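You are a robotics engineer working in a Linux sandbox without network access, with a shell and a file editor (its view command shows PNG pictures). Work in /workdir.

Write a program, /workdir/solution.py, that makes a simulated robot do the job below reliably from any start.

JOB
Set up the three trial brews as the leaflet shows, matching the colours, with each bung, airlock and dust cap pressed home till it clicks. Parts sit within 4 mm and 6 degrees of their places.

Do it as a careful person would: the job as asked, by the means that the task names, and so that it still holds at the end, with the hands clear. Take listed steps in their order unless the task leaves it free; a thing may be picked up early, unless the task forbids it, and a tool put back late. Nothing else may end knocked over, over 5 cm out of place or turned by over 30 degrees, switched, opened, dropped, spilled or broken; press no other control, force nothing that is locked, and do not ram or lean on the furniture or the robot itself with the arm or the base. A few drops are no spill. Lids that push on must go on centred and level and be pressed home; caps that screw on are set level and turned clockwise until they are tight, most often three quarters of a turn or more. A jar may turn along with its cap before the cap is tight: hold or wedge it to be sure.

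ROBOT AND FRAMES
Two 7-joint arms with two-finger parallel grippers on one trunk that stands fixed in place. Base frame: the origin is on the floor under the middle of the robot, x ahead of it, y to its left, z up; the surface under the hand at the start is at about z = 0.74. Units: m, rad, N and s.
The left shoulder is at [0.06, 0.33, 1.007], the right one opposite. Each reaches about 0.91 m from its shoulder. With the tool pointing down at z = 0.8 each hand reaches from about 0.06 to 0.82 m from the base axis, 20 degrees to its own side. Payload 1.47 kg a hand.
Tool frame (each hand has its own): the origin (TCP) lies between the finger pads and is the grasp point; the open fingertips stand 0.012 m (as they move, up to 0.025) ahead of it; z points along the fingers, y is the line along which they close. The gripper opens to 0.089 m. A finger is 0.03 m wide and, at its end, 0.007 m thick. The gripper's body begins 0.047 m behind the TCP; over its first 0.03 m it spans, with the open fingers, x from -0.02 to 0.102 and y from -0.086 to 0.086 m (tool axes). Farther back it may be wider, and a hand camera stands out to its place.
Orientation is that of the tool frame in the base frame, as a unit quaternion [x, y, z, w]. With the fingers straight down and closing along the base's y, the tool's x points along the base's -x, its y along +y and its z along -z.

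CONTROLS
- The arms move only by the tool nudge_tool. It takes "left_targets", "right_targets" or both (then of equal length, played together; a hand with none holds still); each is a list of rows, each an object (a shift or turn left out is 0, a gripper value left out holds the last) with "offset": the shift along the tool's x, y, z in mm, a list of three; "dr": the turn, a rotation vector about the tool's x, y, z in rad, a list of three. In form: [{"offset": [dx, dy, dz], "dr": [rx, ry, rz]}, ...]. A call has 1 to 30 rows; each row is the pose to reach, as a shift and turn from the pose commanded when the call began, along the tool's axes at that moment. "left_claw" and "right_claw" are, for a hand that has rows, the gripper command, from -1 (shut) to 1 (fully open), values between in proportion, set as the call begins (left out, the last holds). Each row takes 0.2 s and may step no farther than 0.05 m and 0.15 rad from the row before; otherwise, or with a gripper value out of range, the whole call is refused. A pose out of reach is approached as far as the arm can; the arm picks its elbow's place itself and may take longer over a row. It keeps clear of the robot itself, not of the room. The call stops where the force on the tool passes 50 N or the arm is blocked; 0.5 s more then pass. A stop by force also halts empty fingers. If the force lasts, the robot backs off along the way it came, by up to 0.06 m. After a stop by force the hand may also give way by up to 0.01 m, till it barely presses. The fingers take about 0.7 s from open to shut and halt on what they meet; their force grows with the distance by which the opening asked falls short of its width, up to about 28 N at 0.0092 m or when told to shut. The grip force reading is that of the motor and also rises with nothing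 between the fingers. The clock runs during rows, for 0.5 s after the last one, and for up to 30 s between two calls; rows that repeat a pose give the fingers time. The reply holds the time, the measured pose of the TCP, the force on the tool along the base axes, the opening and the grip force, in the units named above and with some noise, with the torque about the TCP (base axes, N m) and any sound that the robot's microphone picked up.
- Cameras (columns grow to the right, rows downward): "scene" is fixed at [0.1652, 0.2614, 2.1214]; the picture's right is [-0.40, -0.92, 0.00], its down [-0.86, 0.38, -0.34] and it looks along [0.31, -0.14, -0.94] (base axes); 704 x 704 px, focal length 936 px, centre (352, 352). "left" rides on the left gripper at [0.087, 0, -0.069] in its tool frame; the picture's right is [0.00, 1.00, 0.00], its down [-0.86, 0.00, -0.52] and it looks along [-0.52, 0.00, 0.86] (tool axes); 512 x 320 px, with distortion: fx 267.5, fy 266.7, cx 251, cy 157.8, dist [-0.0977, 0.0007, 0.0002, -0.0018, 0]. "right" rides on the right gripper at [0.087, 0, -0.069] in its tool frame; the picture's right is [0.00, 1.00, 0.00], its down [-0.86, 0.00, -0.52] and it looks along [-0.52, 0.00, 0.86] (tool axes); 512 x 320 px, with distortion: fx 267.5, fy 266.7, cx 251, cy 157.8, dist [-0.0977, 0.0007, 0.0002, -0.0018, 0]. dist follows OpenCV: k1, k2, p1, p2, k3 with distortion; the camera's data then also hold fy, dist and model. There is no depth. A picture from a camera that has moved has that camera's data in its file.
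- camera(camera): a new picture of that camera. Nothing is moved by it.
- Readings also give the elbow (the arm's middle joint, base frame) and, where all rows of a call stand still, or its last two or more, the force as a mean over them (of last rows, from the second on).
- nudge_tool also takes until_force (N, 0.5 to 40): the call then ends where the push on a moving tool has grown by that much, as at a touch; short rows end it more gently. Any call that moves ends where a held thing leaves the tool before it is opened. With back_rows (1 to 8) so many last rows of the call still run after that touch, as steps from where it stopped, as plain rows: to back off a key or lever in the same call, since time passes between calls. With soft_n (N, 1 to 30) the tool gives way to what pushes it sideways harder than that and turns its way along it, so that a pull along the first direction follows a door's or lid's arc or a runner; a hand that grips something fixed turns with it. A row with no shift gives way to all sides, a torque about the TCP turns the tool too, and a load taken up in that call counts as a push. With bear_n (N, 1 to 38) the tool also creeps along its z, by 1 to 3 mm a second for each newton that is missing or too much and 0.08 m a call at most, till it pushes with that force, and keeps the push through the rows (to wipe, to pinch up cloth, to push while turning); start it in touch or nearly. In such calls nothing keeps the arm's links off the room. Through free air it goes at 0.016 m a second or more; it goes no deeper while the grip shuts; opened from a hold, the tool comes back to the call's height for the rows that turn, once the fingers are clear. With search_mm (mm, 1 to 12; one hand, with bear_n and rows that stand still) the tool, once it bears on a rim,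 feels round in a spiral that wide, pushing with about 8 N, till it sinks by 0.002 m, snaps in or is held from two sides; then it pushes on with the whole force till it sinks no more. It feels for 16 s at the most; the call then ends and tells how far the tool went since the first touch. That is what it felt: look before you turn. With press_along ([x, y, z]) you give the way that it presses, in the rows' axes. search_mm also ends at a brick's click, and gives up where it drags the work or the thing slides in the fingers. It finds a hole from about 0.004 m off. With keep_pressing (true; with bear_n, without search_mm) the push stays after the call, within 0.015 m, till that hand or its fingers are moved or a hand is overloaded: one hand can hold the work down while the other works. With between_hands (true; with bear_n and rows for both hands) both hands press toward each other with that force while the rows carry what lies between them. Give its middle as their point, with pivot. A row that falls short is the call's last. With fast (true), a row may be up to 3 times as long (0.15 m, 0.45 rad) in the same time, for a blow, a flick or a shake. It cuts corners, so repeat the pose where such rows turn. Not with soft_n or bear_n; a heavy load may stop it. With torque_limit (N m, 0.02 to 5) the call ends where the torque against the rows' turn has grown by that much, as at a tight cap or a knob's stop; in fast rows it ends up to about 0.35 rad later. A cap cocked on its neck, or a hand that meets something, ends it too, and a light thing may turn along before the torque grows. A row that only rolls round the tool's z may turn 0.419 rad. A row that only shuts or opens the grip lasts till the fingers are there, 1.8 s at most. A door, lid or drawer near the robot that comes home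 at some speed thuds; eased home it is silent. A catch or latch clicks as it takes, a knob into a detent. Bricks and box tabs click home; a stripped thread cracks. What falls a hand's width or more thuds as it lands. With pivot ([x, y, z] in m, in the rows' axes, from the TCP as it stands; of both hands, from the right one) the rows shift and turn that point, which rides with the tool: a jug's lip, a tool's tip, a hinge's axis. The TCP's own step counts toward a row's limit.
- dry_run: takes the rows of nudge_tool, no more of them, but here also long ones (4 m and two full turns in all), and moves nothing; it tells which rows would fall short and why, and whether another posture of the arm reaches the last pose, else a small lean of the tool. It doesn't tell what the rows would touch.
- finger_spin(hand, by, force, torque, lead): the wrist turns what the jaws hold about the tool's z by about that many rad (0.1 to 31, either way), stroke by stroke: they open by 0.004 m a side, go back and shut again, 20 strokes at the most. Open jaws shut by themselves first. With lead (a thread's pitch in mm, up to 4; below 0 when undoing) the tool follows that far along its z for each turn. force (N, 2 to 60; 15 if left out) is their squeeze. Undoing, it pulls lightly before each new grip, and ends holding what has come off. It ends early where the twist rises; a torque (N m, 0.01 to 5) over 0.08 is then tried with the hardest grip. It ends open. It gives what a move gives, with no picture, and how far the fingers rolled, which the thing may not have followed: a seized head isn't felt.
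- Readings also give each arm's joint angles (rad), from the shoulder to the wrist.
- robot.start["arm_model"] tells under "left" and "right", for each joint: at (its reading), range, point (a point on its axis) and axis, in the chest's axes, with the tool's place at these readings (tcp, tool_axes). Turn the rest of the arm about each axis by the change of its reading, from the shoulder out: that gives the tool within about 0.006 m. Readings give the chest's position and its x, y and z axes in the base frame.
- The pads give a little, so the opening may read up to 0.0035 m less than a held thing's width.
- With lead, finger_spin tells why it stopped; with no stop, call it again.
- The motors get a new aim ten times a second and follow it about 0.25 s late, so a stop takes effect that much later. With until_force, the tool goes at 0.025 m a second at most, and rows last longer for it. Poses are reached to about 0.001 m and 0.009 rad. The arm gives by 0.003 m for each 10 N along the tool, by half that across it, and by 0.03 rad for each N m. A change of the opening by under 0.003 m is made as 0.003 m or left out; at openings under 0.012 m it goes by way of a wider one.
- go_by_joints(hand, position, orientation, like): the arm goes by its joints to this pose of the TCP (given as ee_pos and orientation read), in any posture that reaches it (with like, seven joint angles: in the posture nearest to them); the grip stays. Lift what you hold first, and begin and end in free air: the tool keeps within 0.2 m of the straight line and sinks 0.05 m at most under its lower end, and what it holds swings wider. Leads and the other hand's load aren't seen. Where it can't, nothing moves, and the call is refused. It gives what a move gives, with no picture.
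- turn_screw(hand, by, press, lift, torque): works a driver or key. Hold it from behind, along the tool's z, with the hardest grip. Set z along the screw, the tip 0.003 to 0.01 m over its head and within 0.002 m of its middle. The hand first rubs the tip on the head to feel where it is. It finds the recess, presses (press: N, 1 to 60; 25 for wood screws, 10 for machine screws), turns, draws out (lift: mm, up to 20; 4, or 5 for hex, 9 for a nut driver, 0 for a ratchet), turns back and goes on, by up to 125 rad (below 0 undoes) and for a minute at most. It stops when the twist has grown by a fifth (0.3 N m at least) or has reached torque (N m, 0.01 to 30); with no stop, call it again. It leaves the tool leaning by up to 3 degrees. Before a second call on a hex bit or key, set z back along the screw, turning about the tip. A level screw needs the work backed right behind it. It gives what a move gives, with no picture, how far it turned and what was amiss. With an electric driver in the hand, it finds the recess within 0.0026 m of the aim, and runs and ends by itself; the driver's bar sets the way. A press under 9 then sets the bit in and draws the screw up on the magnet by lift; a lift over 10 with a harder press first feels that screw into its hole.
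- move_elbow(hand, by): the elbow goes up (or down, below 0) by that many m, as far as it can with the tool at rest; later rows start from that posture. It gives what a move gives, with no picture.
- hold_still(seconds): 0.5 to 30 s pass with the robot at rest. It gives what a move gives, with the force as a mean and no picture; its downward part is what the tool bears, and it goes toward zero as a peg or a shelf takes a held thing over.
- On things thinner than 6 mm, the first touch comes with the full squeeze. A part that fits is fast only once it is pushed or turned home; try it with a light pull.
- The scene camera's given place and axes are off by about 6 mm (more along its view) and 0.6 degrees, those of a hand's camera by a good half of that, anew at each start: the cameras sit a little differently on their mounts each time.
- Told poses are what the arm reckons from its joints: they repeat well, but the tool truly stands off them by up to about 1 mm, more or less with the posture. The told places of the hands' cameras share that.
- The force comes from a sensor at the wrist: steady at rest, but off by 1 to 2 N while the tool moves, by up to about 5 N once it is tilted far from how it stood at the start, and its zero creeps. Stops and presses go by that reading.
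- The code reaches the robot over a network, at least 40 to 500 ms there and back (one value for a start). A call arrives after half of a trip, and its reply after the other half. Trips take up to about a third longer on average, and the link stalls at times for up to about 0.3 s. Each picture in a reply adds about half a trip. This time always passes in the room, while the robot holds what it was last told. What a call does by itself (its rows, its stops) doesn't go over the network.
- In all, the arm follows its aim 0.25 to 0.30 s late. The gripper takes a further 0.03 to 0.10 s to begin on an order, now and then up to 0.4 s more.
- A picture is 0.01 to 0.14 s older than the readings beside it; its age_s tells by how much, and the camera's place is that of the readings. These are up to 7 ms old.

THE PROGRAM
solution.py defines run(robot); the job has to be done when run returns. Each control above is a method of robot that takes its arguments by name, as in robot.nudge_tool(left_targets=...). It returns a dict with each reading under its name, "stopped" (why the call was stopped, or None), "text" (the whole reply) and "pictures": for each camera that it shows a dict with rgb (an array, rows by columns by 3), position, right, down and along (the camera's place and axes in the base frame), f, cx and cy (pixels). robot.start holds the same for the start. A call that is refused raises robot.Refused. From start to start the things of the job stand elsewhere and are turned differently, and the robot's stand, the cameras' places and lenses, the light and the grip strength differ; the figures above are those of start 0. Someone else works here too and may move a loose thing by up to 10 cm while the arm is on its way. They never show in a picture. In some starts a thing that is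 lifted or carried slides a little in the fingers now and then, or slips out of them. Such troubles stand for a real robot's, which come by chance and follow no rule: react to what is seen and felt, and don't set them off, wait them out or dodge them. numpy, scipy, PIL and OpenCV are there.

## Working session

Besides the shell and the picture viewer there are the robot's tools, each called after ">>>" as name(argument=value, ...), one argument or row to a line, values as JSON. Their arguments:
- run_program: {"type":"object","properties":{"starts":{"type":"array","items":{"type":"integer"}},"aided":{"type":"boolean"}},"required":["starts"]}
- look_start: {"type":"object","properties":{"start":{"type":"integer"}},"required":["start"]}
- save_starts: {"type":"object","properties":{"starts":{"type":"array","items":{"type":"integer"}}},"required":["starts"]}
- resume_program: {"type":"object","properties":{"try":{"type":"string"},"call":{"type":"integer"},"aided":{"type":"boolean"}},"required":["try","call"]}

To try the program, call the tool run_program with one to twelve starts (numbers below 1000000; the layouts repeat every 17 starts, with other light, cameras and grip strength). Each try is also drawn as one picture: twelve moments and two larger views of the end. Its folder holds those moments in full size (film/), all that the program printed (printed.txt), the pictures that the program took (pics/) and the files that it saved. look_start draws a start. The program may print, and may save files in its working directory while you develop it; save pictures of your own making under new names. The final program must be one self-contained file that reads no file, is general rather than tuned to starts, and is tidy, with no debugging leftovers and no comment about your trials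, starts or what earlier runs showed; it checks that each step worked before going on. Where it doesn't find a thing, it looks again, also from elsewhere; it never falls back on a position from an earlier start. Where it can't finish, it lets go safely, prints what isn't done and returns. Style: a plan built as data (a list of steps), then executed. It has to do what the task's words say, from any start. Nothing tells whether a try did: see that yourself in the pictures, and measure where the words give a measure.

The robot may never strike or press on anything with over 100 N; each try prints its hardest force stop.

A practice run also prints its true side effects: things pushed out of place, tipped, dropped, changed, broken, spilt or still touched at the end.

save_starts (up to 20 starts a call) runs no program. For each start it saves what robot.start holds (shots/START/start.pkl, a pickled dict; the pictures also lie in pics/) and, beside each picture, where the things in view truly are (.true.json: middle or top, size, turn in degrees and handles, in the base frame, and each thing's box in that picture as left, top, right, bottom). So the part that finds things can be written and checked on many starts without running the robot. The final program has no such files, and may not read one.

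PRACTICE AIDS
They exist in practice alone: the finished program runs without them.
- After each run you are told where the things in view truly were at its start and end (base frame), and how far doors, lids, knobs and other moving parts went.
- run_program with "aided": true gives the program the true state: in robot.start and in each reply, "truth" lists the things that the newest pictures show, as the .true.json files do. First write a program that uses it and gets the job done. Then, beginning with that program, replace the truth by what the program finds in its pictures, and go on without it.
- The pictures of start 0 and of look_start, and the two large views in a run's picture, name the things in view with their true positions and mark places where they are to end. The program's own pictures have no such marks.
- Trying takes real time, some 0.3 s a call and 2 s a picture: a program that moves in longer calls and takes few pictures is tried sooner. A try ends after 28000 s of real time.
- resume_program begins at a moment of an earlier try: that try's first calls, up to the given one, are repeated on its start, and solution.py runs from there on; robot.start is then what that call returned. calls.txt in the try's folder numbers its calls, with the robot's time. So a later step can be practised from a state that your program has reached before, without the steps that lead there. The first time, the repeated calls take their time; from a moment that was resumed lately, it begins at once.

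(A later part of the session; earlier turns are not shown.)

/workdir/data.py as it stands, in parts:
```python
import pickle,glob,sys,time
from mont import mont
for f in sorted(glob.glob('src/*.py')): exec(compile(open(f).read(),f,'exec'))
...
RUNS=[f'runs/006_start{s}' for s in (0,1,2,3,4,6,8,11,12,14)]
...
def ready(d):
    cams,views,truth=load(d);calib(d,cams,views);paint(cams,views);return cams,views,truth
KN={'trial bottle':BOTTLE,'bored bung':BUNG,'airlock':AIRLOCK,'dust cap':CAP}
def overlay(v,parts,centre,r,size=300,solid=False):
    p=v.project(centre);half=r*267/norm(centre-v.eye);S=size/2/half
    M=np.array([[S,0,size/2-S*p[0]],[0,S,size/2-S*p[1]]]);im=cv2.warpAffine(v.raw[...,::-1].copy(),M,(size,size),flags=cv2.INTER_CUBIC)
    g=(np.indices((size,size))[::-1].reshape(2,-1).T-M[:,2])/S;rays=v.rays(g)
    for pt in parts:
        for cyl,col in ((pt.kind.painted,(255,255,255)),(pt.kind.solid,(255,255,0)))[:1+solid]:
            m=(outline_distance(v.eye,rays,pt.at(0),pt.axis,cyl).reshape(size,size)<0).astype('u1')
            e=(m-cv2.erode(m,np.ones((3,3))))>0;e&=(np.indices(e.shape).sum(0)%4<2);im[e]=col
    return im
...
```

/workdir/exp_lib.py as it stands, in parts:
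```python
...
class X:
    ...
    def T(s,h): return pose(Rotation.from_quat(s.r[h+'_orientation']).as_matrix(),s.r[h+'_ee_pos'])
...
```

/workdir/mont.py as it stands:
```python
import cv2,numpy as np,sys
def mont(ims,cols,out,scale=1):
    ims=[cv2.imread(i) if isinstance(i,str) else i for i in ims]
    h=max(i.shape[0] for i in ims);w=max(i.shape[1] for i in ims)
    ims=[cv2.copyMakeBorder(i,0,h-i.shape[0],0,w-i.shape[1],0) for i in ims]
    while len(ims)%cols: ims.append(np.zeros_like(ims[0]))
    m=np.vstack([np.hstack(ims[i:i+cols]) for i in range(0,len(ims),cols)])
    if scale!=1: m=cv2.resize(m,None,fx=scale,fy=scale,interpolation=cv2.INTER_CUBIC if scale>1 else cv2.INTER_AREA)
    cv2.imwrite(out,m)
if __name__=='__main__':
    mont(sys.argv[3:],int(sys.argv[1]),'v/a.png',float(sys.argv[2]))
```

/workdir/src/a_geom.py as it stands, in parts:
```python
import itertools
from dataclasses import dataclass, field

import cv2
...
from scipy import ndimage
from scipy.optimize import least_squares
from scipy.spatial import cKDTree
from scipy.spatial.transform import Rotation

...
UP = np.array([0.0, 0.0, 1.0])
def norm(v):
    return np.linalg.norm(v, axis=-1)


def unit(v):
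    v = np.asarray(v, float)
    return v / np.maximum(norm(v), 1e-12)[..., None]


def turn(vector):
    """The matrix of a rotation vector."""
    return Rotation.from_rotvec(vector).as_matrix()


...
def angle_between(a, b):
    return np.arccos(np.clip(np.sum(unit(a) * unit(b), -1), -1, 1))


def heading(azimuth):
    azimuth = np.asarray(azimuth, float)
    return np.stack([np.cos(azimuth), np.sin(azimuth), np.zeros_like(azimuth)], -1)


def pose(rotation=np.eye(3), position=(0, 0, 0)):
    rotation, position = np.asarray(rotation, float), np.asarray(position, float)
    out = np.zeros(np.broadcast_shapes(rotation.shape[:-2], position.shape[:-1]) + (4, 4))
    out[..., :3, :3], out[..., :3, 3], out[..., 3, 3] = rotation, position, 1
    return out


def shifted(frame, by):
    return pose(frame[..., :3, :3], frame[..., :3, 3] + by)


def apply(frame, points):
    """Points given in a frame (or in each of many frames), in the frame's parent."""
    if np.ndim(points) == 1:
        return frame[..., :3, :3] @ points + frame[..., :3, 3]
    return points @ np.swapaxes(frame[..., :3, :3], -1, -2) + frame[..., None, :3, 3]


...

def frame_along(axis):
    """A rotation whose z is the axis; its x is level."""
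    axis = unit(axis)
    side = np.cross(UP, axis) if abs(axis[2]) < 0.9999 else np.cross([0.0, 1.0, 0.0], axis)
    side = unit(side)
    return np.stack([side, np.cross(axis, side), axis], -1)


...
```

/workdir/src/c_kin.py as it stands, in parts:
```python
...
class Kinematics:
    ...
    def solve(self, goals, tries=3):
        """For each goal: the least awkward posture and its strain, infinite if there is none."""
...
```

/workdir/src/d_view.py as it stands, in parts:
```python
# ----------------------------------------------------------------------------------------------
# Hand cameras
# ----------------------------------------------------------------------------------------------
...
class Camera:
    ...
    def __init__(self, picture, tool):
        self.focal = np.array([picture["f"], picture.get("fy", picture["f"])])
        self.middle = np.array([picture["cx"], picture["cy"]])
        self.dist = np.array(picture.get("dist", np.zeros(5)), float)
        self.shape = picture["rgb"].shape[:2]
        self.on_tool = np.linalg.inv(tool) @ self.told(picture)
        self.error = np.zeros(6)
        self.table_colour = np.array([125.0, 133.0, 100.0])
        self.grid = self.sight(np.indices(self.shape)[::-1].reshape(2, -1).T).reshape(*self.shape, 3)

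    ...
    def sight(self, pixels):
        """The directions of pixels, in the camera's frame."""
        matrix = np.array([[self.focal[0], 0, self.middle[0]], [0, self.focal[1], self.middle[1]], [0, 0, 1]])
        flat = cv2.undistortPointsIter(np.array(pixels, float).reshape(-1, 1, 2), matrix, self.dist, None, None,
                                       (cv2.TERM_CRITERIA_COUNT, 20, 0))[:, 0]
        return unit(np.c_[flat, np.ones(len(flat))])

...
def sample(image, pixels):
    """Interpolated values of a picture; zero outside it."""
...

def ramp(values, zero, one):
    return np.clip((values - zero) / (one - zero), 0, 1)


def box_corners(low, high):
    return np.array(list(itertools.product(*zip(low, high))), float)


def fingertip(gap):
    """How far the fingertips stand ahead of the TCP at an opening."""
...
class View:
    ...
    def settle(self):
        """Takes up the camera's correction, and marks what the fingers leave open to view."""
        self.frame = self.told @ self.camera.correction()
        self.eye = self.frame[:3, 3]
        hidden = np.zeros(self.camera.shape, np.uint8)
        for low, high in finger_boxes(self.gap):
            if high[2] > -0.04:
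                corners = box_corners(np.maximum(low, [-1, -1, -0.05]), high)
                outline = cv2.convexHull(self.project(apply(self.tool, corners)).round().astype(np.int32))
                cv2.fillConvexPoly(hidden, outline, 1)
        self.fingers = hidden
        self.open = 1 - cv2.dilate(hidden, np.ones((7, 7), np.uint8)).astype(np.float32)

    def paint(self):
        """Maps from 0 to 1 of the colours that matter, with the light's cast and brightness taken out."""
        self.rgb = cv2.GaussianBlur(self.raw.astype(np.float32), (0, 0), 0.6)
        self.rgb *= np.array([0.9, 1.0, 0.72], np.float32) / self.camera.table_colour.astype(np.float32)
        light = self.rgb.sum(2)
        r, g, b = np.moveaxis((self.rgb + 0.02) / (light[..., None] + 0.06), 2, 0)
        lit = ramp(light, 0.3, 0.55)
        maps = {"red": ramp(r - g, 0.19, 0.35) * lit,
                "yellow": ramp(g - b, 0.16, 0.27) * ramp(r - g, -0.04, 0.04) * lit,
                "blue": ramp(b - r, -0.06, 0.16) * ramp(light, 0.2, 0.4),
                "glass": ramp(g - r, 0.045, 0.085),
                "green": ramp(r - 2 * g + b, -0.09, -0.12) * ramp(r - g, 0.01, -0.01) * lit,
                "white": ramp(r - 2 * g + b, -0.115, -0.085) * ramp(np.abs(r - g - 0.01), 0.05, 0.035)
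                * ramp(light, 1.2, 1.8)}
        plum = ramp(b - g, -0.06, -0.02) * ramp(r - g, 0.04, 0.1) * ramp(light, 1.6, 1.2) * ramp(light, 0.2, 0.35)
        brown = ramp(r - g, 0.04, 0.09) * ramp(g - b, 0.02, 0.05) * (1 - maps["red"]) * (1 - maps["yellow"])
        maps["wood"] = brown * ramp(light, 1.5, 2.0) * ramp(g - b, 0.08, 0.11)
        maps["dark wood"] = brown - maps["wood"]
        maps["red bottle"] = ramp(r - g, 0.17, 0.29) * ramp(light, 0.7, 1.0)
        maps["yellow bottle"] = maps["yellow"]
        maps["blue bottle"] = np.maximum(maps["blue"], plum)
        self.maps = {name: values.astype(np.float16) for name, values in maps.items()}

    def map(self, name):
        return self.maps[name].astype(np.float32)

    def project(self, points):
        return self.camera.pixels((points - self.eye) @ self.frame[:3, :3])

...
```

View /workdir/v/a.png

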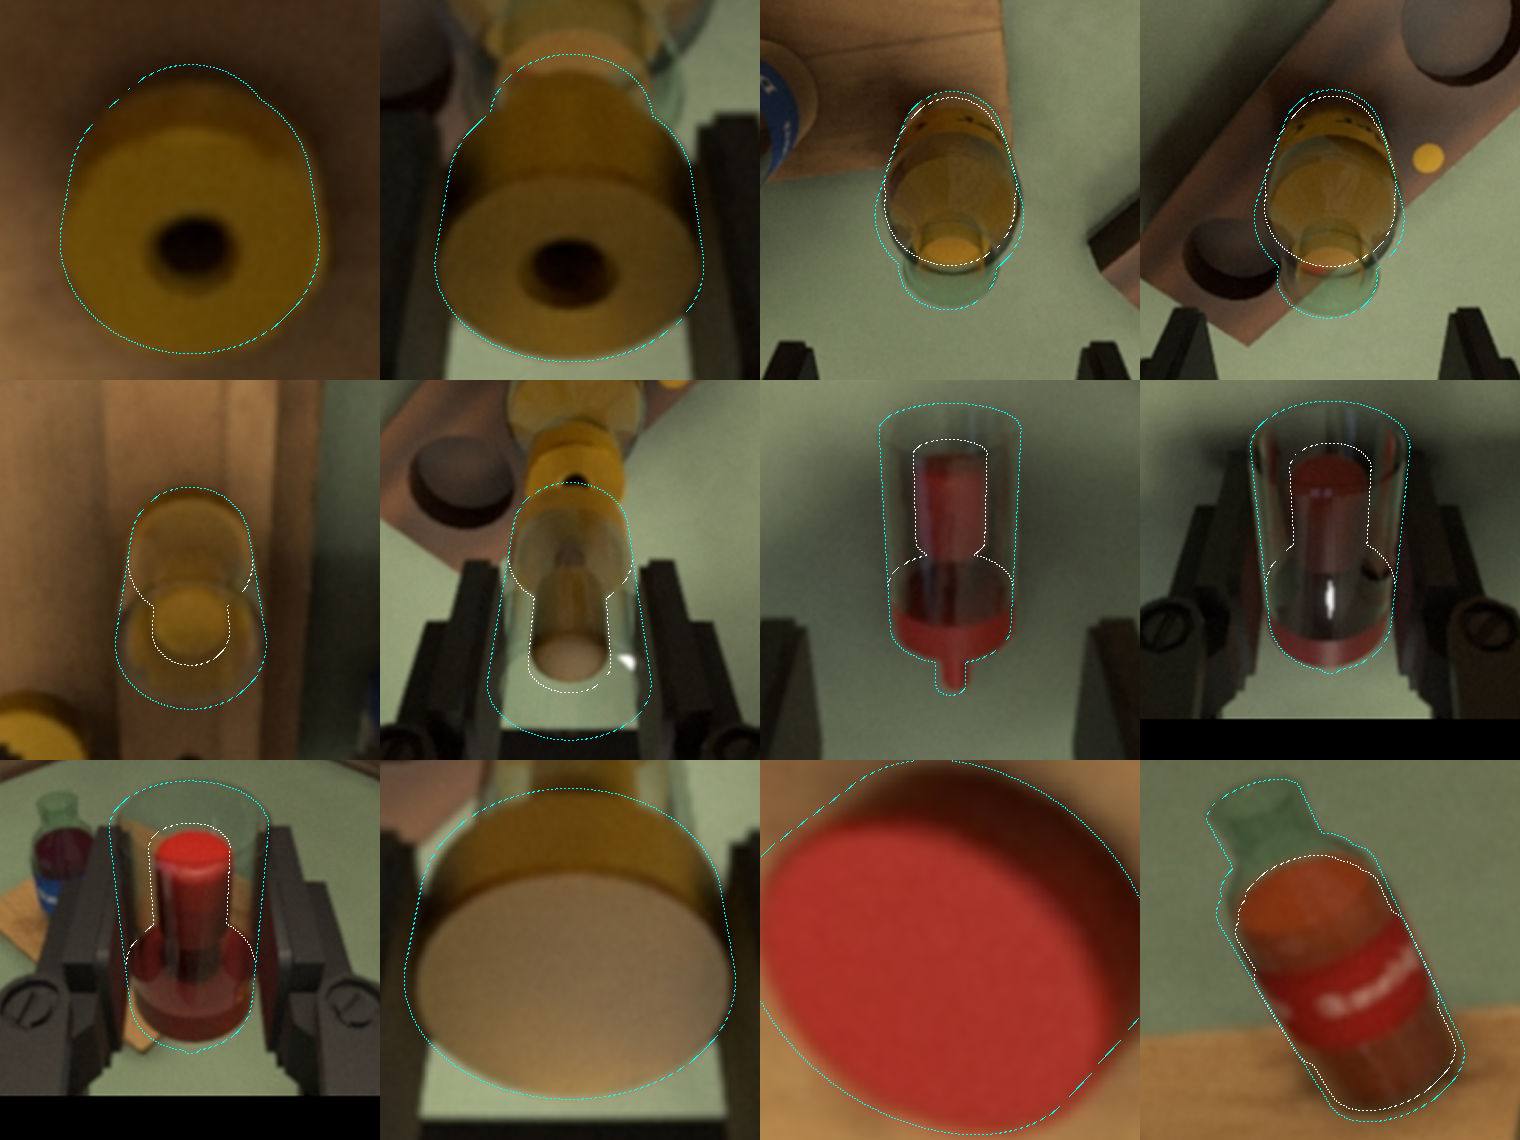

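```bash
cd /workdir && cat > src/b_kinds.py <<'E'
# ----------------------------------------------------------------------------------------------
# The things of the job. Round parts are stacks of cylinders (from, to, radius) above their foot.
# ----------------------------------------------------------------------------------------------
COLOURS = ("red", "yellow", "blue")
HANDS = ("left", "right")
TABLE, BOARD_TOP, WELL_FLOOR, HOLDER_TOP = 0.74, 0.75, 0.754, 0.78
WELLS = np.array([[-0.09, 0, 0], [0, 0, 0], [0.09, 0, 0]])          # on the holder's top
DOT_OFFSET = np.array([0.033, -0.0363, 0])                          # from a well to its coloured dot


@dataclass(frozen=True)
class Kind:
    name: str
    painted: tuple          # what shows in colour
    solid: tuple            # the outer shape
    rims: tuple = ()        # circles (height, radius) that show as edges
    walls: tuple = ()       # cylinders whose sides show as edges
    grips: tuple = ()       # cylinders that the jaws may close on, each with its use
    rests: tuple = ()       # the leans at which it can be put down, the best first
    sinks: float = 0.0      # how deep its foot goes into what is below
    liquid: bool = False

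    @property
    def height(self):
        return self.solid[-1][1]

    @property
    def radius(self):
        return max(radius for _, _, radius in self.solid)

    @property
    def size(self):
        """The radius of a ball round it."""
        return np.hypot(self.height / 2, self.radius)


FOR_ALL, FOR_UPRIGHT, FOR_SHIFTING = range(3)                       # the uses of a grip

BOTTLE = Kind("bottle",
              painted=((0.004, 0.088, 0.026), (0.032, 0.066, 0.029), (0.088, 0.094, 0.023), (0.094, 0.100, 0.018)),
              solid=((0.0, 0.094, 0.029), (0.094, 0.102, 0.025), (0.102, 0.109, 0.019), (0.109, 0.135, 0.0158)),
              rims=((0.032, 0.029), (0.066, 0.029), (0.135, 0.0155)),
              walls=((0.03, 0.088, 0.029), (0.112, 0.128, 0.0135)),
              grips=((0.04, 0.08, 0.029, FOR_ALL), (0.116, 0.135, 0.0158, FOR_UPRIGHT)),
              rests=(0, np.pi / 2), sinks=HOLDER_TOP - WELL_FLOOR, liquid=True)
BUNG = Kind("bung",
            painted=((0.0, 0.003, 0.0092), (0.003, 0.014, 0.0105), (0.014, 0.028, 0.015)),
            solid=((0.0, 0.014, 0.0105), (0.014, 0.028, 0.015)),
            rims=((0.0, 0.009), (0.014, 0.015), (0.028, 0.015), (0.028, 0.0045)),
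            walls=((0.003, 0.014, 0.0105), (0.014, 0.028, 0.015)),
            grips=((0.014, 0.028, 0.015, FOR_ALL),),
            rests=(np.pi / 2,), sinks=0.014)
AIRLOCK = Kind("airlock",
               painted=((0.0, 0.044, 0.0038), (0.020, 0.032, 0.0148), (0.042, 0.062, 0.0075)),
               solid=((0.0, 0.020, 0.004), (0.020, 0.072, 0.015)),
               rims=((0.020, 0.0148), (0.032, 0.0148), (0.062, 0.0075), (0.072, 0.0148)),
               walls=((0.0, 0.02, 0.0038), (0.020, 0.072, 0.0148), (0.042, 0.062, 0.0075)),
               grips=((0.024, 0.072, 0.015, FOR_ALL), (0.0, 0.018, 0.004, FOR_SHIFTING)),
               rests=(np.pi / 2,), sinks=0.02)
CAP = Kind("dust cap",
           painted=((0.0, 0.013, 0.018),),
           solid=((0.0, 0.013, 0.018),),
           rims=((0.0, 0.0178), (0.013, 0.0178)),
           walls=((0.0, 0.013, 0.018),),
           grips=((0.0, 0.013, 0.018, FOR_ALL),),
           rests=(0, np.pi / 2), sinks=0.007)
DOT = Kind("dot", painted=((0.0, 0.0004, 0.0083),), solid=((0.0, 0.0004, 0.0083),))
KINDS = (BOTTLE, BUNG, AIRLOCK, CAP)


def stacked(lower, upper):
    """The shape of one part seated on another."""
    rise = lower.height - upper.sinks

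    def joined(name):
        return getattr(lower, name) + tuple((*(end + rise for end in ends), radius)
                                            for *ends, radius in getattr(upper, name))
    return Kind("brew", joined("painted"), joined("solid"), joined("rims"), joined("walls"), liquid=True)


IN_WELL = replace(BOTTLE, name="brew", painted=((BOTTLE.sinks, *BOTTLE.painted[0][1:]),) + BOTTLE.painted[1:])
BREW_WITH = dict(zip(KINDS, itertools.accumulate((IN_WELL,) + KINDS[1:], stacked)))
BELOW = dict(zip(KINDS, (Kind("holder", (), ((0.0, 0.04, 0.06),)), *BREW_WITH.values())))


def distance_to(cylinders, along, across):
    """How far points lie outside a stack of cylinders (below 0: inside)."""
    nearest = np.inf
    for low, high, radius in cylinders:
        beyond, beside = np.abs(along - (low + high) / 2) - (high - low) / 2, across - radius
        outside = np.hypot(np.maximum(beyond, 0), np.maximum(beside, 0))
        nearest = np.minimum(nearest, outside + np.minimum(np.maximum(beyond, beside), 0))
    return nearest


@dataclass(eq=False)
class Part:
    kind: Kind
    colour: str
    middle: np.ndarray
    axis: np.ndarray        # from the foot to the top

    @classmethod
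    def standing(cls, kind, colour, foot, axis=UP):
        return cls(kind, colour, foot + axis * kind.height / 2, axis)

    @property
    def foot(self):
        return self.middle - self.axis * self.kind.height / 2

    @property
    def top(self):
        return self.middle + self.axis * self.kind.height / 2

    @property
    def frame(self):
        return pose(frame_along(self.axis), self.foot)

    @property
    def lean(self):
        return angle_between(self.axis, UP)

    @property
    def lowest(self):
        return min(self.foot[2] + end * self.axis[2] - radius * np.sin(self.lean)
                   for *ends, radius in self.kind.solid for end in ends)

    @property
    def shade(self):
        """The name of the colour map in which it shows."""
        return self.colour + " liquid" * self.kind.liquid

    def moved(self, frame):
        return Part(self.kind, self.colour, apply(frame, self.middle), frame[:3, :3] @ self.axis)

    def balls(self):
        """Balls along its axis that roughly fill it."""
        steps = [(height, radius) for low, high, radius in self.kind.solid
                 for height in np.linspace(low, high, 2 + int((high - low) / radius))]
        heights, radii = np.array(steps).T
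        return self.foot + heights[:, None] * self.axis, radii

    def bounds(self):
        ends = np.array([self.foot, self.top])
        return ends.min(0) - self.kind.radius, ends.max(0) + self.kind.radius

    def distance(self, points):
        along = (points - self.foot) @ self.axis
        return distance_to(self.kind.solid, along, norm(points - self.foot - along[..., None] * self.axis))

    def __str__(self):
        return f"{self.colour} {self.kind.name}"


@dataclass(eq=False)
class Box:
    frame: np.ndarray       # at its middle
    half: np.ndarray

    @classmethod
    def between(cls, low, high, frame=np.eye(4)):
        low, high = np.array(low, float), np.array(high, float)
        return cls(frame @ pose(position=(low + high) / 2), (high - low) / 2)

    def bounds(self):
        reach = np.abs(self.frame[:3, :3]) @ self.half
        return self.frame[:3, 3] - reach, self.frame[:3, 3] + reach

    def distance(self, points):
        beyond = np.abs((points - self.frame[:3, 3]) @ self.frame[:3, :3]) - self.half
        return norm(np.maximum(beyond, 0)) + np.minimum(beyond.max(-1), 0)


@dataclass(eq=False)
class Balls:
    middles: np.ndarray
    radii: np.ndarray

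    def bounds(self):
        return (self.middles - self.radii[:, None]).min(0), (self.middles + self.radii[:, None]).max(0)

    def distance(self, points):
        return (cdist(points, self.middles) - self.radii).min(1)


@dataclass(eq=False)
class Holder:
    frame: np.ndarray       # at the middle of its top
    colours: tuple          # of its wells

    def well(self, colour):
        """The middle of a well's mouth."""
        return apply(self.frame, WELLS[self.colours.index(colour)])

    def dot(self, colour):
        return Part(DOT, colour, self.well(colour) + self.frame[:3, :3] @ DOT_OFFSET, UP)

    def box(self):
        return Box.between((-0.14, -0.05, TABLE - HOLDER_TOP), (0.14, 0.05, 0), self.frame)


def clearance(things, points, radii=0.0, enough=0.06):
    """For each row of balls: how far they all stay from the things, up to a distance that is enough."""
    flat, radii = points.reshape(-1, 3), np.broadcast_to(radii, points.shape[:-1]).ravel()
    least, reach = np.full(len(flat), enough), radii + enough
    below, above = (flat - reach[:, None]).T.copy(), (flat + reach[:, None]).T.copy()
    for thing in things:
        low, high = thing.bounds()
        near = np.flatnonzero((below[2] < high[2]) & (below[1] < high[1]) & (above[1] > low[1])
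                              & (below[0] < high[0]) & (above[0] > low[0]))
        if len(near):
            least[near] = np.minimum(least[near], thing.distance(flat[near]) - radii[near])
    return least.reshape(points.shape[:-1]).min(-1)


E
python3 - <<'E'
s=open('src/a_geom.py').read()
s=s.replace('from dataclasses import dataclass, field\n','from dataclasses import dataclass, replace\nfrom functools import lru_cache\n')
s=s.replace('from scipy.optimize import least_squares\nfrom scipy.spatial import cKDTree\n','from scipy.sparse.csgraph import dijkstra\nfrom scipy.spatial import cKDTree\nfrom scipy.spatial.distance import cdist\n')
s=s.replace('''    return np.linalg.norm(v, axis=-1)
''','''    return np.sqrt(np.einsum("...i,...i", v, v))
''')
s=s.replace('''def shifted(''','''def level(spots, height=0.0):
    """The poses of things at (x, y, yaw)."""
    spots = np.asarray(spots, float)
    return pose(turn(spots[..., 2:] * UP), spots * (1, 1, 0) + height * UP)


def shifted(''')
s=s.replace('''def frame_along(''','''def grid(*ranges):
    """All combinations of the values in some ranges, as rows."""
    return np.stack(np.meshgrid(*ranges, indexing="ij"), -1).reshape(-1, len(ranges))


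def circle(count):
    return np.arange(count) * 2 * np.pi / count


def ramp(values, zero, one):
    return np.clip((values - zero) / (one - zero), 0, 1)


def frame_along(''')
open('src/a_geom.py','w').write(s)
s=open('src/d_view.py').read()
s=s.replace('''def ramp(values, zero, one):
    return np.clip((values - zero) / (one - zero), 0, 1)


def box_corners(low, high):
    return np.array(list(itertools.product(*zip(low, high))), float)


''','').replace('corners = box_corners(np.maximum(low, [-1, -1, -0.05]), high)','corners = grid(*zip(np.maximum(low, [-1, -1, -0.05]), high))')
s=s.replace(' bottle"]',' liquid"]').replace('self.grid = ','self.sights = ')
open('src/d_view.py','w').write(s)
E
cat > src/e_fit.py <<'E'
# ----------------------------------------------------------------------------------------------
# Fitting round parts to pictures. A freedom has a row for each way that a part may be off:
# a likely shift of its middle and of its axis.
# ----------------------------------------------------------------------------------------------
LOOSE = np.diag([0.02, 0.02, 0.02, 0.5, 0.5, 0.5])
UNTURNED, SLIDING = LOOSE[:3], LOOSE[:2]


def displaced(part, freedom, amounts):
    change = amounts @ freedom
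    return part.middle + change[..., :3], unit(part.axis + change[..., 3:])


def outline_distance(eyes, rays, feet, axes, cylinders):
    """How far rays pass outside the outline of a round part (below 0: inside), for each of many poses."""
    feet, axes = np.atleast_2d(feet), np.atleast_2d(axes)
    moments = np.cross(eyes, rays)
    cosine = axes @ rays.T
    sine = np.sqrt(np.maximum(1 - cosine ** 2, 1e-8))
    across = np.abs(axes @ moments.T - np.cross(axes, feet) @ rays.T) / sine
    foot_on_rays = np.cross(rays, moments)
    along = (axes @ foot_on_rays.T - np.sum(axes * feet, 1)[:, None] + cosine * (feet @ rays.T)) / sine
    nearest = np.inf
    for low, high, radius in cylinders:
        beyond = np.abs(along - (low + high) / 2 * sine) - (high - low) / 2 * sine
        thin = np.maximum(radius * np.abs(cosine), 1e-4)
        u, v = np.maximum(beyond, 1e-7) / thin, across / radius
        size = np.sqrt(u * u + v * v)
        rim = size * (size - 1) / np.sqrt((u / thin) ** 2 + (v / radius) ** 2)
        end = np.where(beyond > 0, rim, beyond - thin * np.sqrt(np.maximum(1 - v * v, 0)))
        nearest = np.minimum(nearest, np.maximum(end, across - radius))
    return nearest


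def window(view, point, radius):
    """The rows and columns of a view round a point."""
    middle = view.project(point)
    half = 1.25 * radius * view.camera.focal[0] / max((point - view.eye) @ view.frame[:3, 2], 0.04)
    low = np.clip(middle - half, 0, view.camera.shape[::-1]).astype(int)
    high = np.clip(middle + half + 1, 0, view.camera.shape[::-1]).astype(int)
    return slice(low[1], high[1]), slice(low[0], high[0])


def drawn(view, part, cylinders):
    """A window round a part, and the distance of its pixels from the outline of some of its cylinders."""
    where = window(view, part.middle, part.kind.size + 0.008)
    rays = view.camera.sights[where] @ view.frame[:3, :3].T
    distance = outline_distance(view.eye, rays.reshape(-1, 3), part.foot, part.axis, cylinders)
    return where, distance.reshape(rays.shape[:2])


def likeness(views, part):
    """From 0 to 1: how well a part's colour fills its outline and stops there. Some views may be blocked."""
    scores = []
    for view in views:
        where, distance = drawn(view, part, part.kind.painted)
        seen, colour, inside = view.open[where], view.maps[part.shade][where] / 255, distance < 0
        if np.sum(seen * inside) > 0.4 * inside.sum():
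            around = np.sum(seen * colour * ~inside * (distance < 0.005))
            scores.append(np.sum(seen * inside * colour) / (np.sum(seen * inside) + around))
    return np.mean(sorted(scores)[len(scores) // 4:]) if scores else 0.0


def outline_edges(view, part, search):
    """Rays through the colour's edges that lie within some distance of the part's outline."""
    where, distance = drawn(view, part, part.kind.painted)
    if min(distance.shape) < 3:
        return np.zeros((0, 3))
    slope = np.stack(np.gradient(distance)[::-1], -1)
    steep = np.maximum(norm(slope), 1e-9)
    on = (np.abs(distance) < 0.5 * steep) & (steep < 2 * np.median(steep))
    if not on.any():
        return np.zeros((0, 3))
    normals = unit(slope[on])
    pixels = np.argwhere(on)[:, ::-1] + (where[1].start, where[0].start) - normals * (distance / steep)[on, None]
    span = np.clip(search * view.camera.focal[0] / norm(part.middle - view.eye), 2.0, 16.0)
    steps = np.arange(-round(span) - 3, round(span) + 3.1, 0.5)
    lines = pixels[:, None] + steps[:, None] * normals[:, None]
    colour = sample(view.map(part.shade), lines)
    fall = -ndimage.gaussian_filter1d(colour, 2.0, axis=1, order=1, mode="nearest")
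    fall *= ndimage.minimum_filter1d(sample(view.open, lines), 7, axis=1) > 0.9
    rows, peak = np.arange(len(lines)), (fall * np.exp(-0.5 * (steps / span) ** 2))[:, 5:-5].argmax(1) + 5
    found = (colour[rows, peak - 5] - colour[rows, peak + 5] > 0.4) & (fall[rows, peak] > 0.04)
    change = norm(ndimage.gaussian_filter1d(sample(view.rgb, lines), 1.2, axis=1, order=1, mode="nearest"))
    near = peak[:, None] + np.arange(-4, 5)
    weight = (change[rows[:, None], near] * np.sqrt(np.maximum(fall[rows[:, None], near], 0))) ** 3 + 1e-18
    offset = np.sum(weight * steps[near], 1) / weight.sum(1)
    edges = (pixels + offset[:, None] * normals)[found]
    return view.rays(edges) if len(edges) else np.zeros((0, 3))


def fit_outline(views, part, freedom=LOOSE, search=0.005):
    """Moves a part onto the edges of its colour."""
    amounts, probes = np.zeros(len(freedom)), 1e-3 * np.eye(len(freedom) + 1, len(freedom), -1)
    for reach in (search, search * 0.6, 0.002, 0.001):
        now = Part(part.kind, part.colour, *displaced(part, freedom, amounts))
        edges = [outline_edges(view, now, reach) for view in views]
        if sum(map(len, edges)) < 12:
            break
        rays = np.concatenate(edges)
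        eyes = np.concatenate([np.tile(view.eye, (len(found), 1)) for view, found in zip(views, edges)])
        noise = 0.0001 + 0.002 * norm(eyes - now.middle)
        steepest = 2 * (norm(freedom[:, :3]) + part.kind.size * norm(freedom[:, 3:])) / noise[:, None]
        for _ in range(4):
            middles, axes = displaced(part, freedom, amounts + probes)
            miss = outline_distance(eyes, rays, middles - axes * part.kind.height / 2, axes, part.kind.painted) / noise
            slopes = np.clip((miss[1:] - miss[0]).T / 1e-3, -steepest, steepest)
            weight = 0.1 / (1 + (miss[0] / np.maximum(1.2, 0.5 * reach / noise)) ** 2) ** 2
            amounts = amounts - np.linalg.solve(slopes.T @ (weight[:, None] * slopes) + np.eye(len(freedom)),
                                                slopes.T @ (weight * miss[0]) + amounts)
    return Part(part.kind, part.colour, *displaced(part, freedom, amounts))


def edges_of(view, part):
    """Points on the rims and sides of a part that a view shows, from its middle, and their normals in the picture."""
    eye = apply(np.linalg.inv(part.frame), view.eye)
    spacing, points, ways = 0.012 * norm(view.eye - part.middle), [], []
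    for height, radius in part.kind.rims:
        angles = circle(int(7 * radius / spacing) + 4)
        points.append(heading(angles) * radius + UP * height)
        ways.append(heading(angles + np.pi / 2))
    for (low, high, radius), side in itertools.product(part.kind.walls, (-1, 1)):
        angle = np.arctan2(eye[1], eye[0]) + side * np.arccos(min(radius / norm(eye[:2]), 1))
        heights = np.linspace(low, high, int((high - low) * norm(unit(eye)[:2]) / spacing) + 2)[1:-1]
        points.append(heading(angle) * radius + UP * heights[:, None])
        ways.append(np.tile(UP, (len(heights), 1)))
    points, ways = np.concatenate(points), np.concatenate(ways)
    sights = points[:, None] + unit(eye - points)[:, None] * np.arange(0.002, 0.07, 0.002)[:, None]
    shown = distance_to(part.kind.painted, sights[..., 2], norm(sights[..., :2])).min(1) > -0.0004
    points, ways = apply(part.frame, points[shown]), ways[shown] @ part.frame[:3, :3].T
    pixels = view.project(points)
    normals = unit(view.project(points + 1e-4 * ways) - pixels)[:, ::-1] * (1, -1)
    return points - part.middle, normals, sample(view.open, pixels) > 0.9


def edge_support(views, part):
    """A function that tells, for poses near a part's, how well its edges lie on edges of any colour."""
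    prepared = []
    for view in views:
        points, normals, seen = edges_of(view, part)
        (x, y) = normals[seen].T
        prepared.append((view, view.edges(), points[seen], np.stack([x * x, 2 * x * y, y * y], -1)))

    def support(middles, axes):
        swing = np.cross(part.axis, axes)
        frames = pose(turn(unit(swing) * angle_between(part.axis, axes)[:, None]), middles)
        total = np.zeros(len(frames))
        for view, edges, points, weights in prepared:
            across = np.sum(sample(edges, view.project(apply(frames, points))) * weights, -1)
            total += np.sum(np.maximum(across, 0), 1)
        return total / max(sum(len(points) for _, _, points, _ in prepared), 30)
    return support


def fit_edges(views, part, freedom, stickiness=0.006):
    """Moves a part onto edges of any colour; it stays where it is unless that fits clearly worse."""
    support, random = edge_support(views, part), np.random.default_rng(0)
    amounts = random.normal(size=(60 * 3 ** min(len(freedom), 4), len(freedom)))
    amounts *= np.linspace(0, 1.5, len(amounts))[:, None]
    for spread in (0.15, 0.08, 0.04, 0.02, 0.01, 0):
        scores = support(*displaced(part, freedom, amounts)) - stickiness * np.log1p(norm(amounts / 0.2) ** 2)
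        best = amounts[np.argsort(-scores)[:12]]
        amounts = np.vstack([best, np.repeat(best, 25, 0) + spread * random.normal(size=(300, len(freedom)))])
    return Part(part.kind, part.colour, *displaced(part, freedom, best[0]))


def directions(count):
    """Directions spread over the sphere, with those of standing and lying parts among them."""
    found = [UP, -UP]
    for lean in np.radians(np.arange(22.5, 180, 22.5)):
        found += list(heading(circle(max(4, round(count * np.sin(lean))))) * np.sin(lean) + UP * np.cos(lean))
    return np.array(found)


def guesses(views, kind, colour, point, count=3):
    """The likeliest poses of a part whose colour shows at a point."""
    eyes, rays, worth = [], [], []
    for view in views:
        where = window(view, point, 1.3 * kind.size)
        stride = max(1, round((where[1].stop - where[1].start) / 26))
        where = tuple(slice(span.start, span.stop, stride) for span in where)
        seen = view.open[where] > 0
        rays.append(view.camera.sights[where][seen] @ view.frame[:3, :3].T)
        eyes.append(np.tile(view.eye, (seen.sum(), 1)))
        shown = view.maps[Part(kind, colour, point, UP).shade][where][seen] / 255
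        worth.append((shown - 0.4) * (stride * norm(point - view.eye)) ** 2)
    eyes, rays, worth = np.concatenate(eyes) - point, np.concatenate(rays), np.concatenate(worth)
    heights = {BOTTLE: (0.04, 0.052, 0.064), BUNG: (0.017,), AIRLOCK: (0.026, 0.035, 0.044, 0.053), CAP: (0.0065,)}[kind]
    axes = np.tile(directions(18), (len(heights), 1))
    feet = -axes * np.repeat(heights, len(axes) // len(heights))[:, None]
    single = [np.float32(values) for values in (eyes, rays, feet, axes)]
    scores = ramp(outline_distance(*single, kind.painted), 0.002, -0.002) @ worth
    chosen = []
    for index in np.argsort(-scores):
        if len(chosen) < count and all(axes[index] @ axes[other] < 0.75 for other in chosen):
            chosen.append(index)
    return [Part.standing(kind, colour, point + feet[i], axes[i]) for i in chosen]


E
python3 - <<'E'
s=open('src/d_view.py').read()
s=s.replace('''        self.maps = {name: values.astype(np.float16) for name, values in maps.items()}

    def map(self, name):
        return self.maps[name].astype(np.float32)
''','''        self.maps = {name: (255 * values).astype(np.uint8) for name, values in maps.items()}

    def map(self, name):
        return self.maps[name] / np.float32(255)

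    def edges(self):
        """For each pixel: how sharply the picture changes in any direction, as a tensor (xx, xy, yy) up to 1."""
        tones = np.log(cv2.GaussianBlur(self.rgb, (0, 0), 0.5) + 0.15)
        down, right = np.gradient(tones, axis=(0, 1))
        tensor = np.stack([(right * right).sum(2), (right * down).sum(2), (down * down).sum(2)], -1)
        strength = np.sqrt(tensor[..., 0] + tensor[..., 2])[..., None] + 1e-6
        return tensor / (strength * (strength + 0.08))
''')
s=s.replace("        self.fingers = hidden\n","")
open('src/d_view.py','w').write(s)
E
cat > src/f_find.py <<'E'
# ----------------------------------------------------------------------------------------------
# Finding things on the table
# ----------------------------------------------------------------------------------------------
CELL = 0.005
FLOOR_PLAN = np.stack(np.meshgrid(np.arange(0.15, 1.2, CELL), np.arange(-0.95, 0.85, CELL), [0.0], indexing="ij"), -1)[:, :, 0]
LEAFLET_SHEET = pose(turn((0, -np.radians(60), 0)), (0.0762, 0, 0.132))     # from the middle of its foot


def seen_at(views, name, points):
    """For each view and point: the value of a map there, and whether the point is in sight."""
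    pixels = [view.project(points) for view in views]
    return (np.array([sample(view.map(name), at) for view, at in zip(views, pixels)]),
            np.array([sample(view.open, at) for view, at in zip(views, pixels)]) > 0.9)


def showing(views, point, most=6):
    """The nearest views that have a point in sight."""
    found = [view for view in views if sample(view.open, view.project(point)[None])[0] > 0.9]
    return sorted(found, key=lambda view: norm(view.eye - point))[:most]


def votes(views, name, points, least=1):
    """How well the views agree that a map's colour is at some points; at least so many have to see them."""
    values, seen = seen_at(views, name, points)
    return np.sum(values * seen, 0) / np.maximum(seen.sum(0), least)


def peaks(values, width, count, least):
    """The indices of the highest local peaks."""
    found = np.argwhere((values == ndimage.maximum_filter(values, width)) & (values > least))
    return [tuple(index) for index in sorted(found, key=lambda index: -values[tuple(index)])[:count]]


def border(length, width):
    """Points along the edge of a rectangle."""
    steps = np.linspace(-0.5, 0.5, 16)
    return np.vstack([grid(steps, (-0.5, 0.5), [0]), grid((-0.5, 0.5), steps, [0])]) * (length, width, 0)


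def find_sheet(views, name, size, face, spots):
    """The (x, y, yaw) of a rectangle of some colour, near the best of some spots, and how clearly it shows."""
    def contrast(tried, band):
        inside, outside = (votes(views, name, apply(level(tried) @ face, border(*(np.array(size) + 2 * by))), 2)
                           for by in (-band, band))
        return inside.mean(1) - outside.mean(1)

    spot, step = spots[contrast(spots, 0.02).argmax()], 0.016
    while step > 0.0004:
        near = spot + step * grid((0, -1, 1), (0, -1, 1), (0, -7, 7))
        best = contrast(near, max(step, 0.003)).argmax()
        spot, step = near[best], step if best else step / 2
    return spot, contrast(spot[None], 0.008)[0]


def find_flat(views, name, sizes, height, within, count):
    """Flat rectangles of some colour, the clearest first, each as (spot, size, clearness)."""
    shown = ndimage.gaussian_filter(votes(views, name, FLOOR_PLAN + height * UP, 2) * within, 0.05 / CELL)
    found = []
    for index in peaks(shown, int(0.15 / CELL), count, 0.15):
        spots = FLOOR_PLAN[index] + grid((-0.02, 0, 0.02), (-0.02, 0, 0.02), circle(24)[:12])
        tried = [(*find_sheet(views, name, size, pose(position=height * UP), spots), size) for size in sizes]
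        found.append(max(tried, key=lambda sheet: sheet[1]))
    return [(spot, size, score) for spot, score, size in sorted(found, key=lambda sheet: -sheet[1])]


def find_table(views):
    """The cells of the floor plan that the table covers."""
    green = ndimage.binary_opening(votes(views, "green", FLOOR_PLAN + TABLE * UP, 2) > 0.7, np.ones((7, 7)))
    labels, _ = ndimage.label(green)
    if not labels.any():
        raise Trouble("the table is not in sight")
    cells = FLOOR_PLAN[labels == np.bincount(labels[green]).argmax()]
    low, high = np.percentile(cells, [0.3, 99.7], axis=0)
    return np.all((FLOOR_PLAN >= low) & (FLOOR_PLAN <= high), -1)


def find_leaflet(views):
    spots = grid(np.arange(0.55, 1.05, 0.02), np.arange(-0.6, 0.5, 0.03), [0])
    spot, score = find_sheet(views, "white", (0.305, 0.42), shifted(LEAFLET_SHEET, TABLE * UP), spots)
    sheet = level(spot, TABLE) @ LEAFLET_SHEET
    return [Box.between((-0.156, -0.212, -0.2), (0.156, 0.212, 0), sheet)] if score > 0.15 else []


def find_boards(views, table):
    """The boards, and the rack: its dark side shows along one edge of one of them."""
    boards, racks = [], []
    for spot, size, score in find_flat(views, "wood", ((0.22, 0.22), (0.22, 0.2), (0.2, 0.22)), BOARD_TOP, table, 2):
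        if score < 0.3:
            continue
        boards.append(Box.between((-size[0] / 2, -size[1] / 2, 0), (size[0] / 2, size[1] / 2, 0.01), level(spot, TABLE)))
        for frame in level(spot + circle(4)[:, None] * UP, TABLE) if size[0] == size[1] else ():
            side, top = (votes(views, "wood", apply(frame, grid(np.linspace(-0.09, 0.09, 19), [y], [z]))).mean()
                         for y, z in ((0.055, 0.016), (0.075, 0.032)))
            racks.append((top - side, Box.between((-0.1, 0.055, 0), (0.1, 0.095, 0.032), frame)))
    return boards + [rack for _, rack in sorted(racks, key=lambda rack: -rack[0])[:1]]


def find_cloth(views, table, known):
    """Boxes round whatever else covers much of the table, such as a cloth."""
    cells = FLOOR_PLAN + 0.76 * UP
    covered = table & (votes(views, "green", cells) < 0.2) & (clearance(known, cells[:, :, None]) > 0.03)
    labels, _ = ndimage.label(covered)
    found = []
    for label in np.unique(labels[ndimage.binary_erosion(covered, np.ones((17, 17)))]):
        middle, size, angle = cv2.minAreaRect(np.float32(cells[labels == label][:, :2]))
        found.append(Box(level((*middle, np.radians(angle)), TABLE), np.r_[np.array(size) / 2, 0.06]))
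    return found


def align_holder(views, holder):
    """The holder moved onto its dots, and how many of them were seen."""
    normal, pull, count = np.diag([1e-3, 1e-3, 1e-4]), np.zeros(3), 0
    for colour in holder.colours:
        expected = holder.dot(colour)
        near = [view for view in showing(views, expected.middle) if likeness([view], expected) > 0.15]
        dot = fit_outline(near, expected, SLIDING)
        if likeness(near, dot) > 0.55:
            arm = expected.middle - holder.frame[:3, 3]
            slopes = np.array([[1, 0, -arm[1]], [0, 1, arm[0]]])
            normal, pull = normal + slopes.T @ slopes, pull + slopes.T @ (dot.middle - expected.middle)[:2]
            count += 1
    change = level(np.linalg.solve(normal, pull))
    frame = pose(change[:3, :3] @ holder.frame[:3, :3], holder.frame[:3, 3] + change[:3, 3])
    return Holder(frame, holder.colours), count


def find_holder(views, table):
    """The holder, with the colours of its wells as its dots show them; None if it isn't seen."""
    tried = []
    for spot, _, _ in find_flat(views, "dark wood", ((0.28, 0.1),), HOLDER_TOP, table, 4):
        for frame in level(spot + grid([0], [0], (0, np.pi)), HOLDER_TOP):
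            dots = apply(frame, WELLS + DOT_OFFSET)[:, None] + grid((-0.003, 0.003), (-0.003, 0.003), [0])
            shown = {colour: votes(views, colour, dots, 2).mean(1) for colour in COLOURS}
            tried += [(sum(shown[colour][i] for i, colour in enumerate(colours)), Holder(frame, colours))
                      for colours in itertools.permutations(COLOURS)]
    if not tried:
        return None
    holder, dots = align_holder(views, max(tried, key=lambda holder: holder[0])[1])
    return holder if dots >= 2 else None


def sightings(views, shade, cells, taken, count):
    """Points above some cells of the floor plan at which the views agree on a colour."""
    big = shade.endswith("liquid")
    points = cells[:, :, None] + np.array((0.77, 0.785, 0.8) if big else (0.752, 0.762, 0.775, 0.79, 0.805))[:, None] * UP
    agreed = votes(views, shade, points, min(len(views), 3) - 0.5) ** 2
    agreed *= clearance(taken, points[..., None, :], enough=0.01) > 0.003
    agreed = ndimage.gaussian_filter(agreed, np.array((1, 1, 0)) * (0.015 if big else 0.005) / CELL)
    found = []
    for index in peaks(agreed, (5, 5, 5), 3 * count, 0.12):
        around = tuple(slice(max(i - 2, 0), i + 3) for i in index)
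        point = np.average(points[around].reshape(-1, 3), 0, agreed[around].ravel() ** 4)
        if len(found) < count and all(norm(point - other) > (0.05 if big else 0.018) for other in found):
            found.append(point)
    return found


def neck_shown(views, bottle):
    """How clearly the glass of a bottle's neck shows where it should be."""
    points = apply(bottle.frame, grid((-0.007, 0.007), (-0.007, 0.007), (0.112, 0.12, 0.128)))
    return votes(views, "glass", points).mean()


def recognise(views, kind, colour, point):
    """The best fit of a part at a point, and a score for it."""
    near, tried = showing(views, point), []
    for guess in guesses(near, kind, colour, point) if len(near) > 1 else ():
        part = fit_outline(near, guess)
        if kind == CAP and part.axis[2] < 0:
            part = replace(part, axis=-part.axis)
        score = likeness(near, part) - 20 * max(TABLE - 0.004 - part.lowest, 0)
        tried.append((score + (0.2 * neck_shown(near, part) if kind == BOTTLE else 0), part))
    score, part = max(tried, key=lambda fit: fit[0], default=(0.0, None))
    if part and min(part.lean, np.pi - part.lean) < np.radians(9):
        straight = fit_outline(near, replace(part, axis=UP * np.sign(part.axis[2])), UNTURNED)
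        if likeness(near, straight) > likeness(near, part) - 0.02:
            part = straight
    return score, part


def overlap(one, other):
    middles, _ = one.balls()
    return other.distance(middles).min() < 0


def find_parts(views, kinds, colour, points, least):
    """The likeliest way to explain some points by parts of one colour, as {kind: part}."""
    options = []
    for kind in kinds:
        fits = sorted((recognise(views, kind, colour, point) for point in points), key=lambda fit: -fit[0])
        options.append([(score - least, part) for score, part in fits if score > least] + [(0.0, None)])

    def worth(choice):
        parts = [part for _, part in choice if part]
        apart = not any(overlap(one, other) for one, other in itertools.permutations(parts, 2))
        return sum(score ** 2 for score, _ in choice) if apart else -1
    return {part.kind: part for _, part in max(itertools.product(*options), key=worth) if part}


E
cat >> src/a_geom.py <<'E'
E
python3 - <<'E'
s=open('src/a_geom.py').read()
s=s.replace('''# ----------------------------------------------------------------------------------------------
# Geometry''','''
class Trouble(Exception):
    """Something didn't work out; the step is tried again."""


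# ----------------------------------------------------------------------------------------------
# Geometry''',1)
open('src/a_geom.py','w').write(s)
s=open('data.py').read()
s=s.replace('pt.at(0)','pt.foot').replace("import pickle,glob,sys,time","import pickle,glob,sys,time\nfrom scipy.optimize import least_squares")
open('data.py','w').write(s)
E
cat > t.py <<'E'
exec(open('data.py').read())
for d in RUNS:
    cams,views,truth=ready(d);T={t['name']:t for t in truth};t0=time.time()
    table=find_table(views);c=FLOOR_PLAN[table];L=find_leaflet(views);t1=time.time();B=find_boards(views,table);t2=time.time();H=find_holder(views,table);t3=time.time()
    C=find_cloth(views,table,L+B+[H.box()]);t4=time.time()
    def err(F,t,off=(0,0,0),per=360): 
        G=level([*t['centre'][:2],np.radians(t['yaw'])]);e=F[:2,3]-apply(G,np.array(off,float))[:2]
        return (e*1000).round(1).tolist()+[float(((np.degrees(np.arctan2(F[1,0],F[0,0]))-t['yaw']+per/2)%per-per/2).round(1))]
    F=L[0].frame@pose(position=(0,0,.1))@np.linalg.inv(LEAFLET_SHEET)
    bs=sorted(B[:2],key=lambda b:b.frame[1,3])
    print(d[-7:],c.min(0)[:2],c.max(0)[:2],'L',err(F,T['trial brew leaflet'],(0,-.0995,0),90),'B',err(bs[0].frame,T['airlock board'],per=90),err(bs[1].frame,T['bottle board'],per=90),'R',err(B[2].frame,T['airlock board'],(0,.075,0)),'H',err(H.frame,T['bottle holder']),H.colours==COLOURS,[(b.frame[:2,3].round(2).tolist(),b.half[:2].round(2).tolist()) for b in C],np.diff([t0,t1,t2,t3,t4]).round(1))
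E
python3 t.py
```

```text
_start0 [ 0.285 -0.7  ] [1.065 0.665] L [5.0, 0.0, 0.4] B [0.0, 1.0, 0.2] [-1.0, -2.0, 0.0] R [-0.0, 1.2, 0.2] H [0.3, -0.2, 0.3] True [([0.7, -0.57], [0.09, 0.12])] [0.3 0.7 0.7 0.1]
_start1 [ 0.285 -0.65 ] [1.065 0.715] L [5.0, -0.3, 0.4] B [-0.5, 1.0, 0.2] [0.0, -0.5, 0.2] R [-0.5, 1.3, 0.2] H [-0.1, -0.1, 0.1] True [([0.69, -0.52], [0.09, 0.12])] [0.2 0.4 0.4 0. ]
_start2 [ 0.285 -0.75 ] [1.065 0.62 ] L [6.5, -1.7, 0.6] B [2.0, 0.5, -0.4] [-2.5, -1.0, 0.2] R [2.0, -0.0, -0.4] H [0.0, 0.4, 0.2] True [([0.7, -0.62], [0.09, 0.13])] [0.2 0.5 0.5 0.1]
_start3 [ 0.33 -0.8 ] [1.11  0.565] L [5.4, -3.2, 0.4] B [-1.5, -0.5, 0.2] [-1.5, -1.5, 0.0] R [-1.5, -0.2, 0.2] H [-0.6, -1.2, -0.4] True [([0.74, -0.68], [0.09, 0.13])] [0.3 0.5 0.5 0.1]
_start4 [ 0.185 -0.65 ] [0.97  0.715] L [5.5, -0.8, 0.2] B [1.0, 1.0, 0.4] [1.5, -3.0, -0.6] R [1.2, 1.5, 0.4] H [1.0, -0.3, 0.2] True [([0.59, -0.52], [0.09, 0.12])] [0.2 0.5 0.4 0.1]
_start6 [ 0.235 -0.7  ] [1.005 0.665] L [4.9, -1.0, 0.4] B [0.5, 1.5, 0.2] [0.0, -2.0, 0.4] R [0.5, 1.8, 0.2] H [-0.4, 0.4, -0.2] True [([0.64, -0.57], [0.09, 0.12])] [0.2 0.6 0.4 0.1]
_start8 [ 0.285 -0.695] [1.07  0.665] L [8.6, 3.2, 1.0] B [3.5, 1.5, 0.4] [-1.5, -1.0, 0.2] R [3.5, 2.0, 0.4] H [1.2, 1.7, 0.5] True [([0.7, -0.57], [0.08, 0.12])] [0.2 0.4 0.5 0.1]Traceback (most recent call last):
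  File "/workdir/t.py", line 5, in <module>
    C=find_cloth(views,table,L+B+[H.box()]);t4=time.time()
                                  ^^^^^
AttributeError: 'NoneType' object has no attribute 'box'
```

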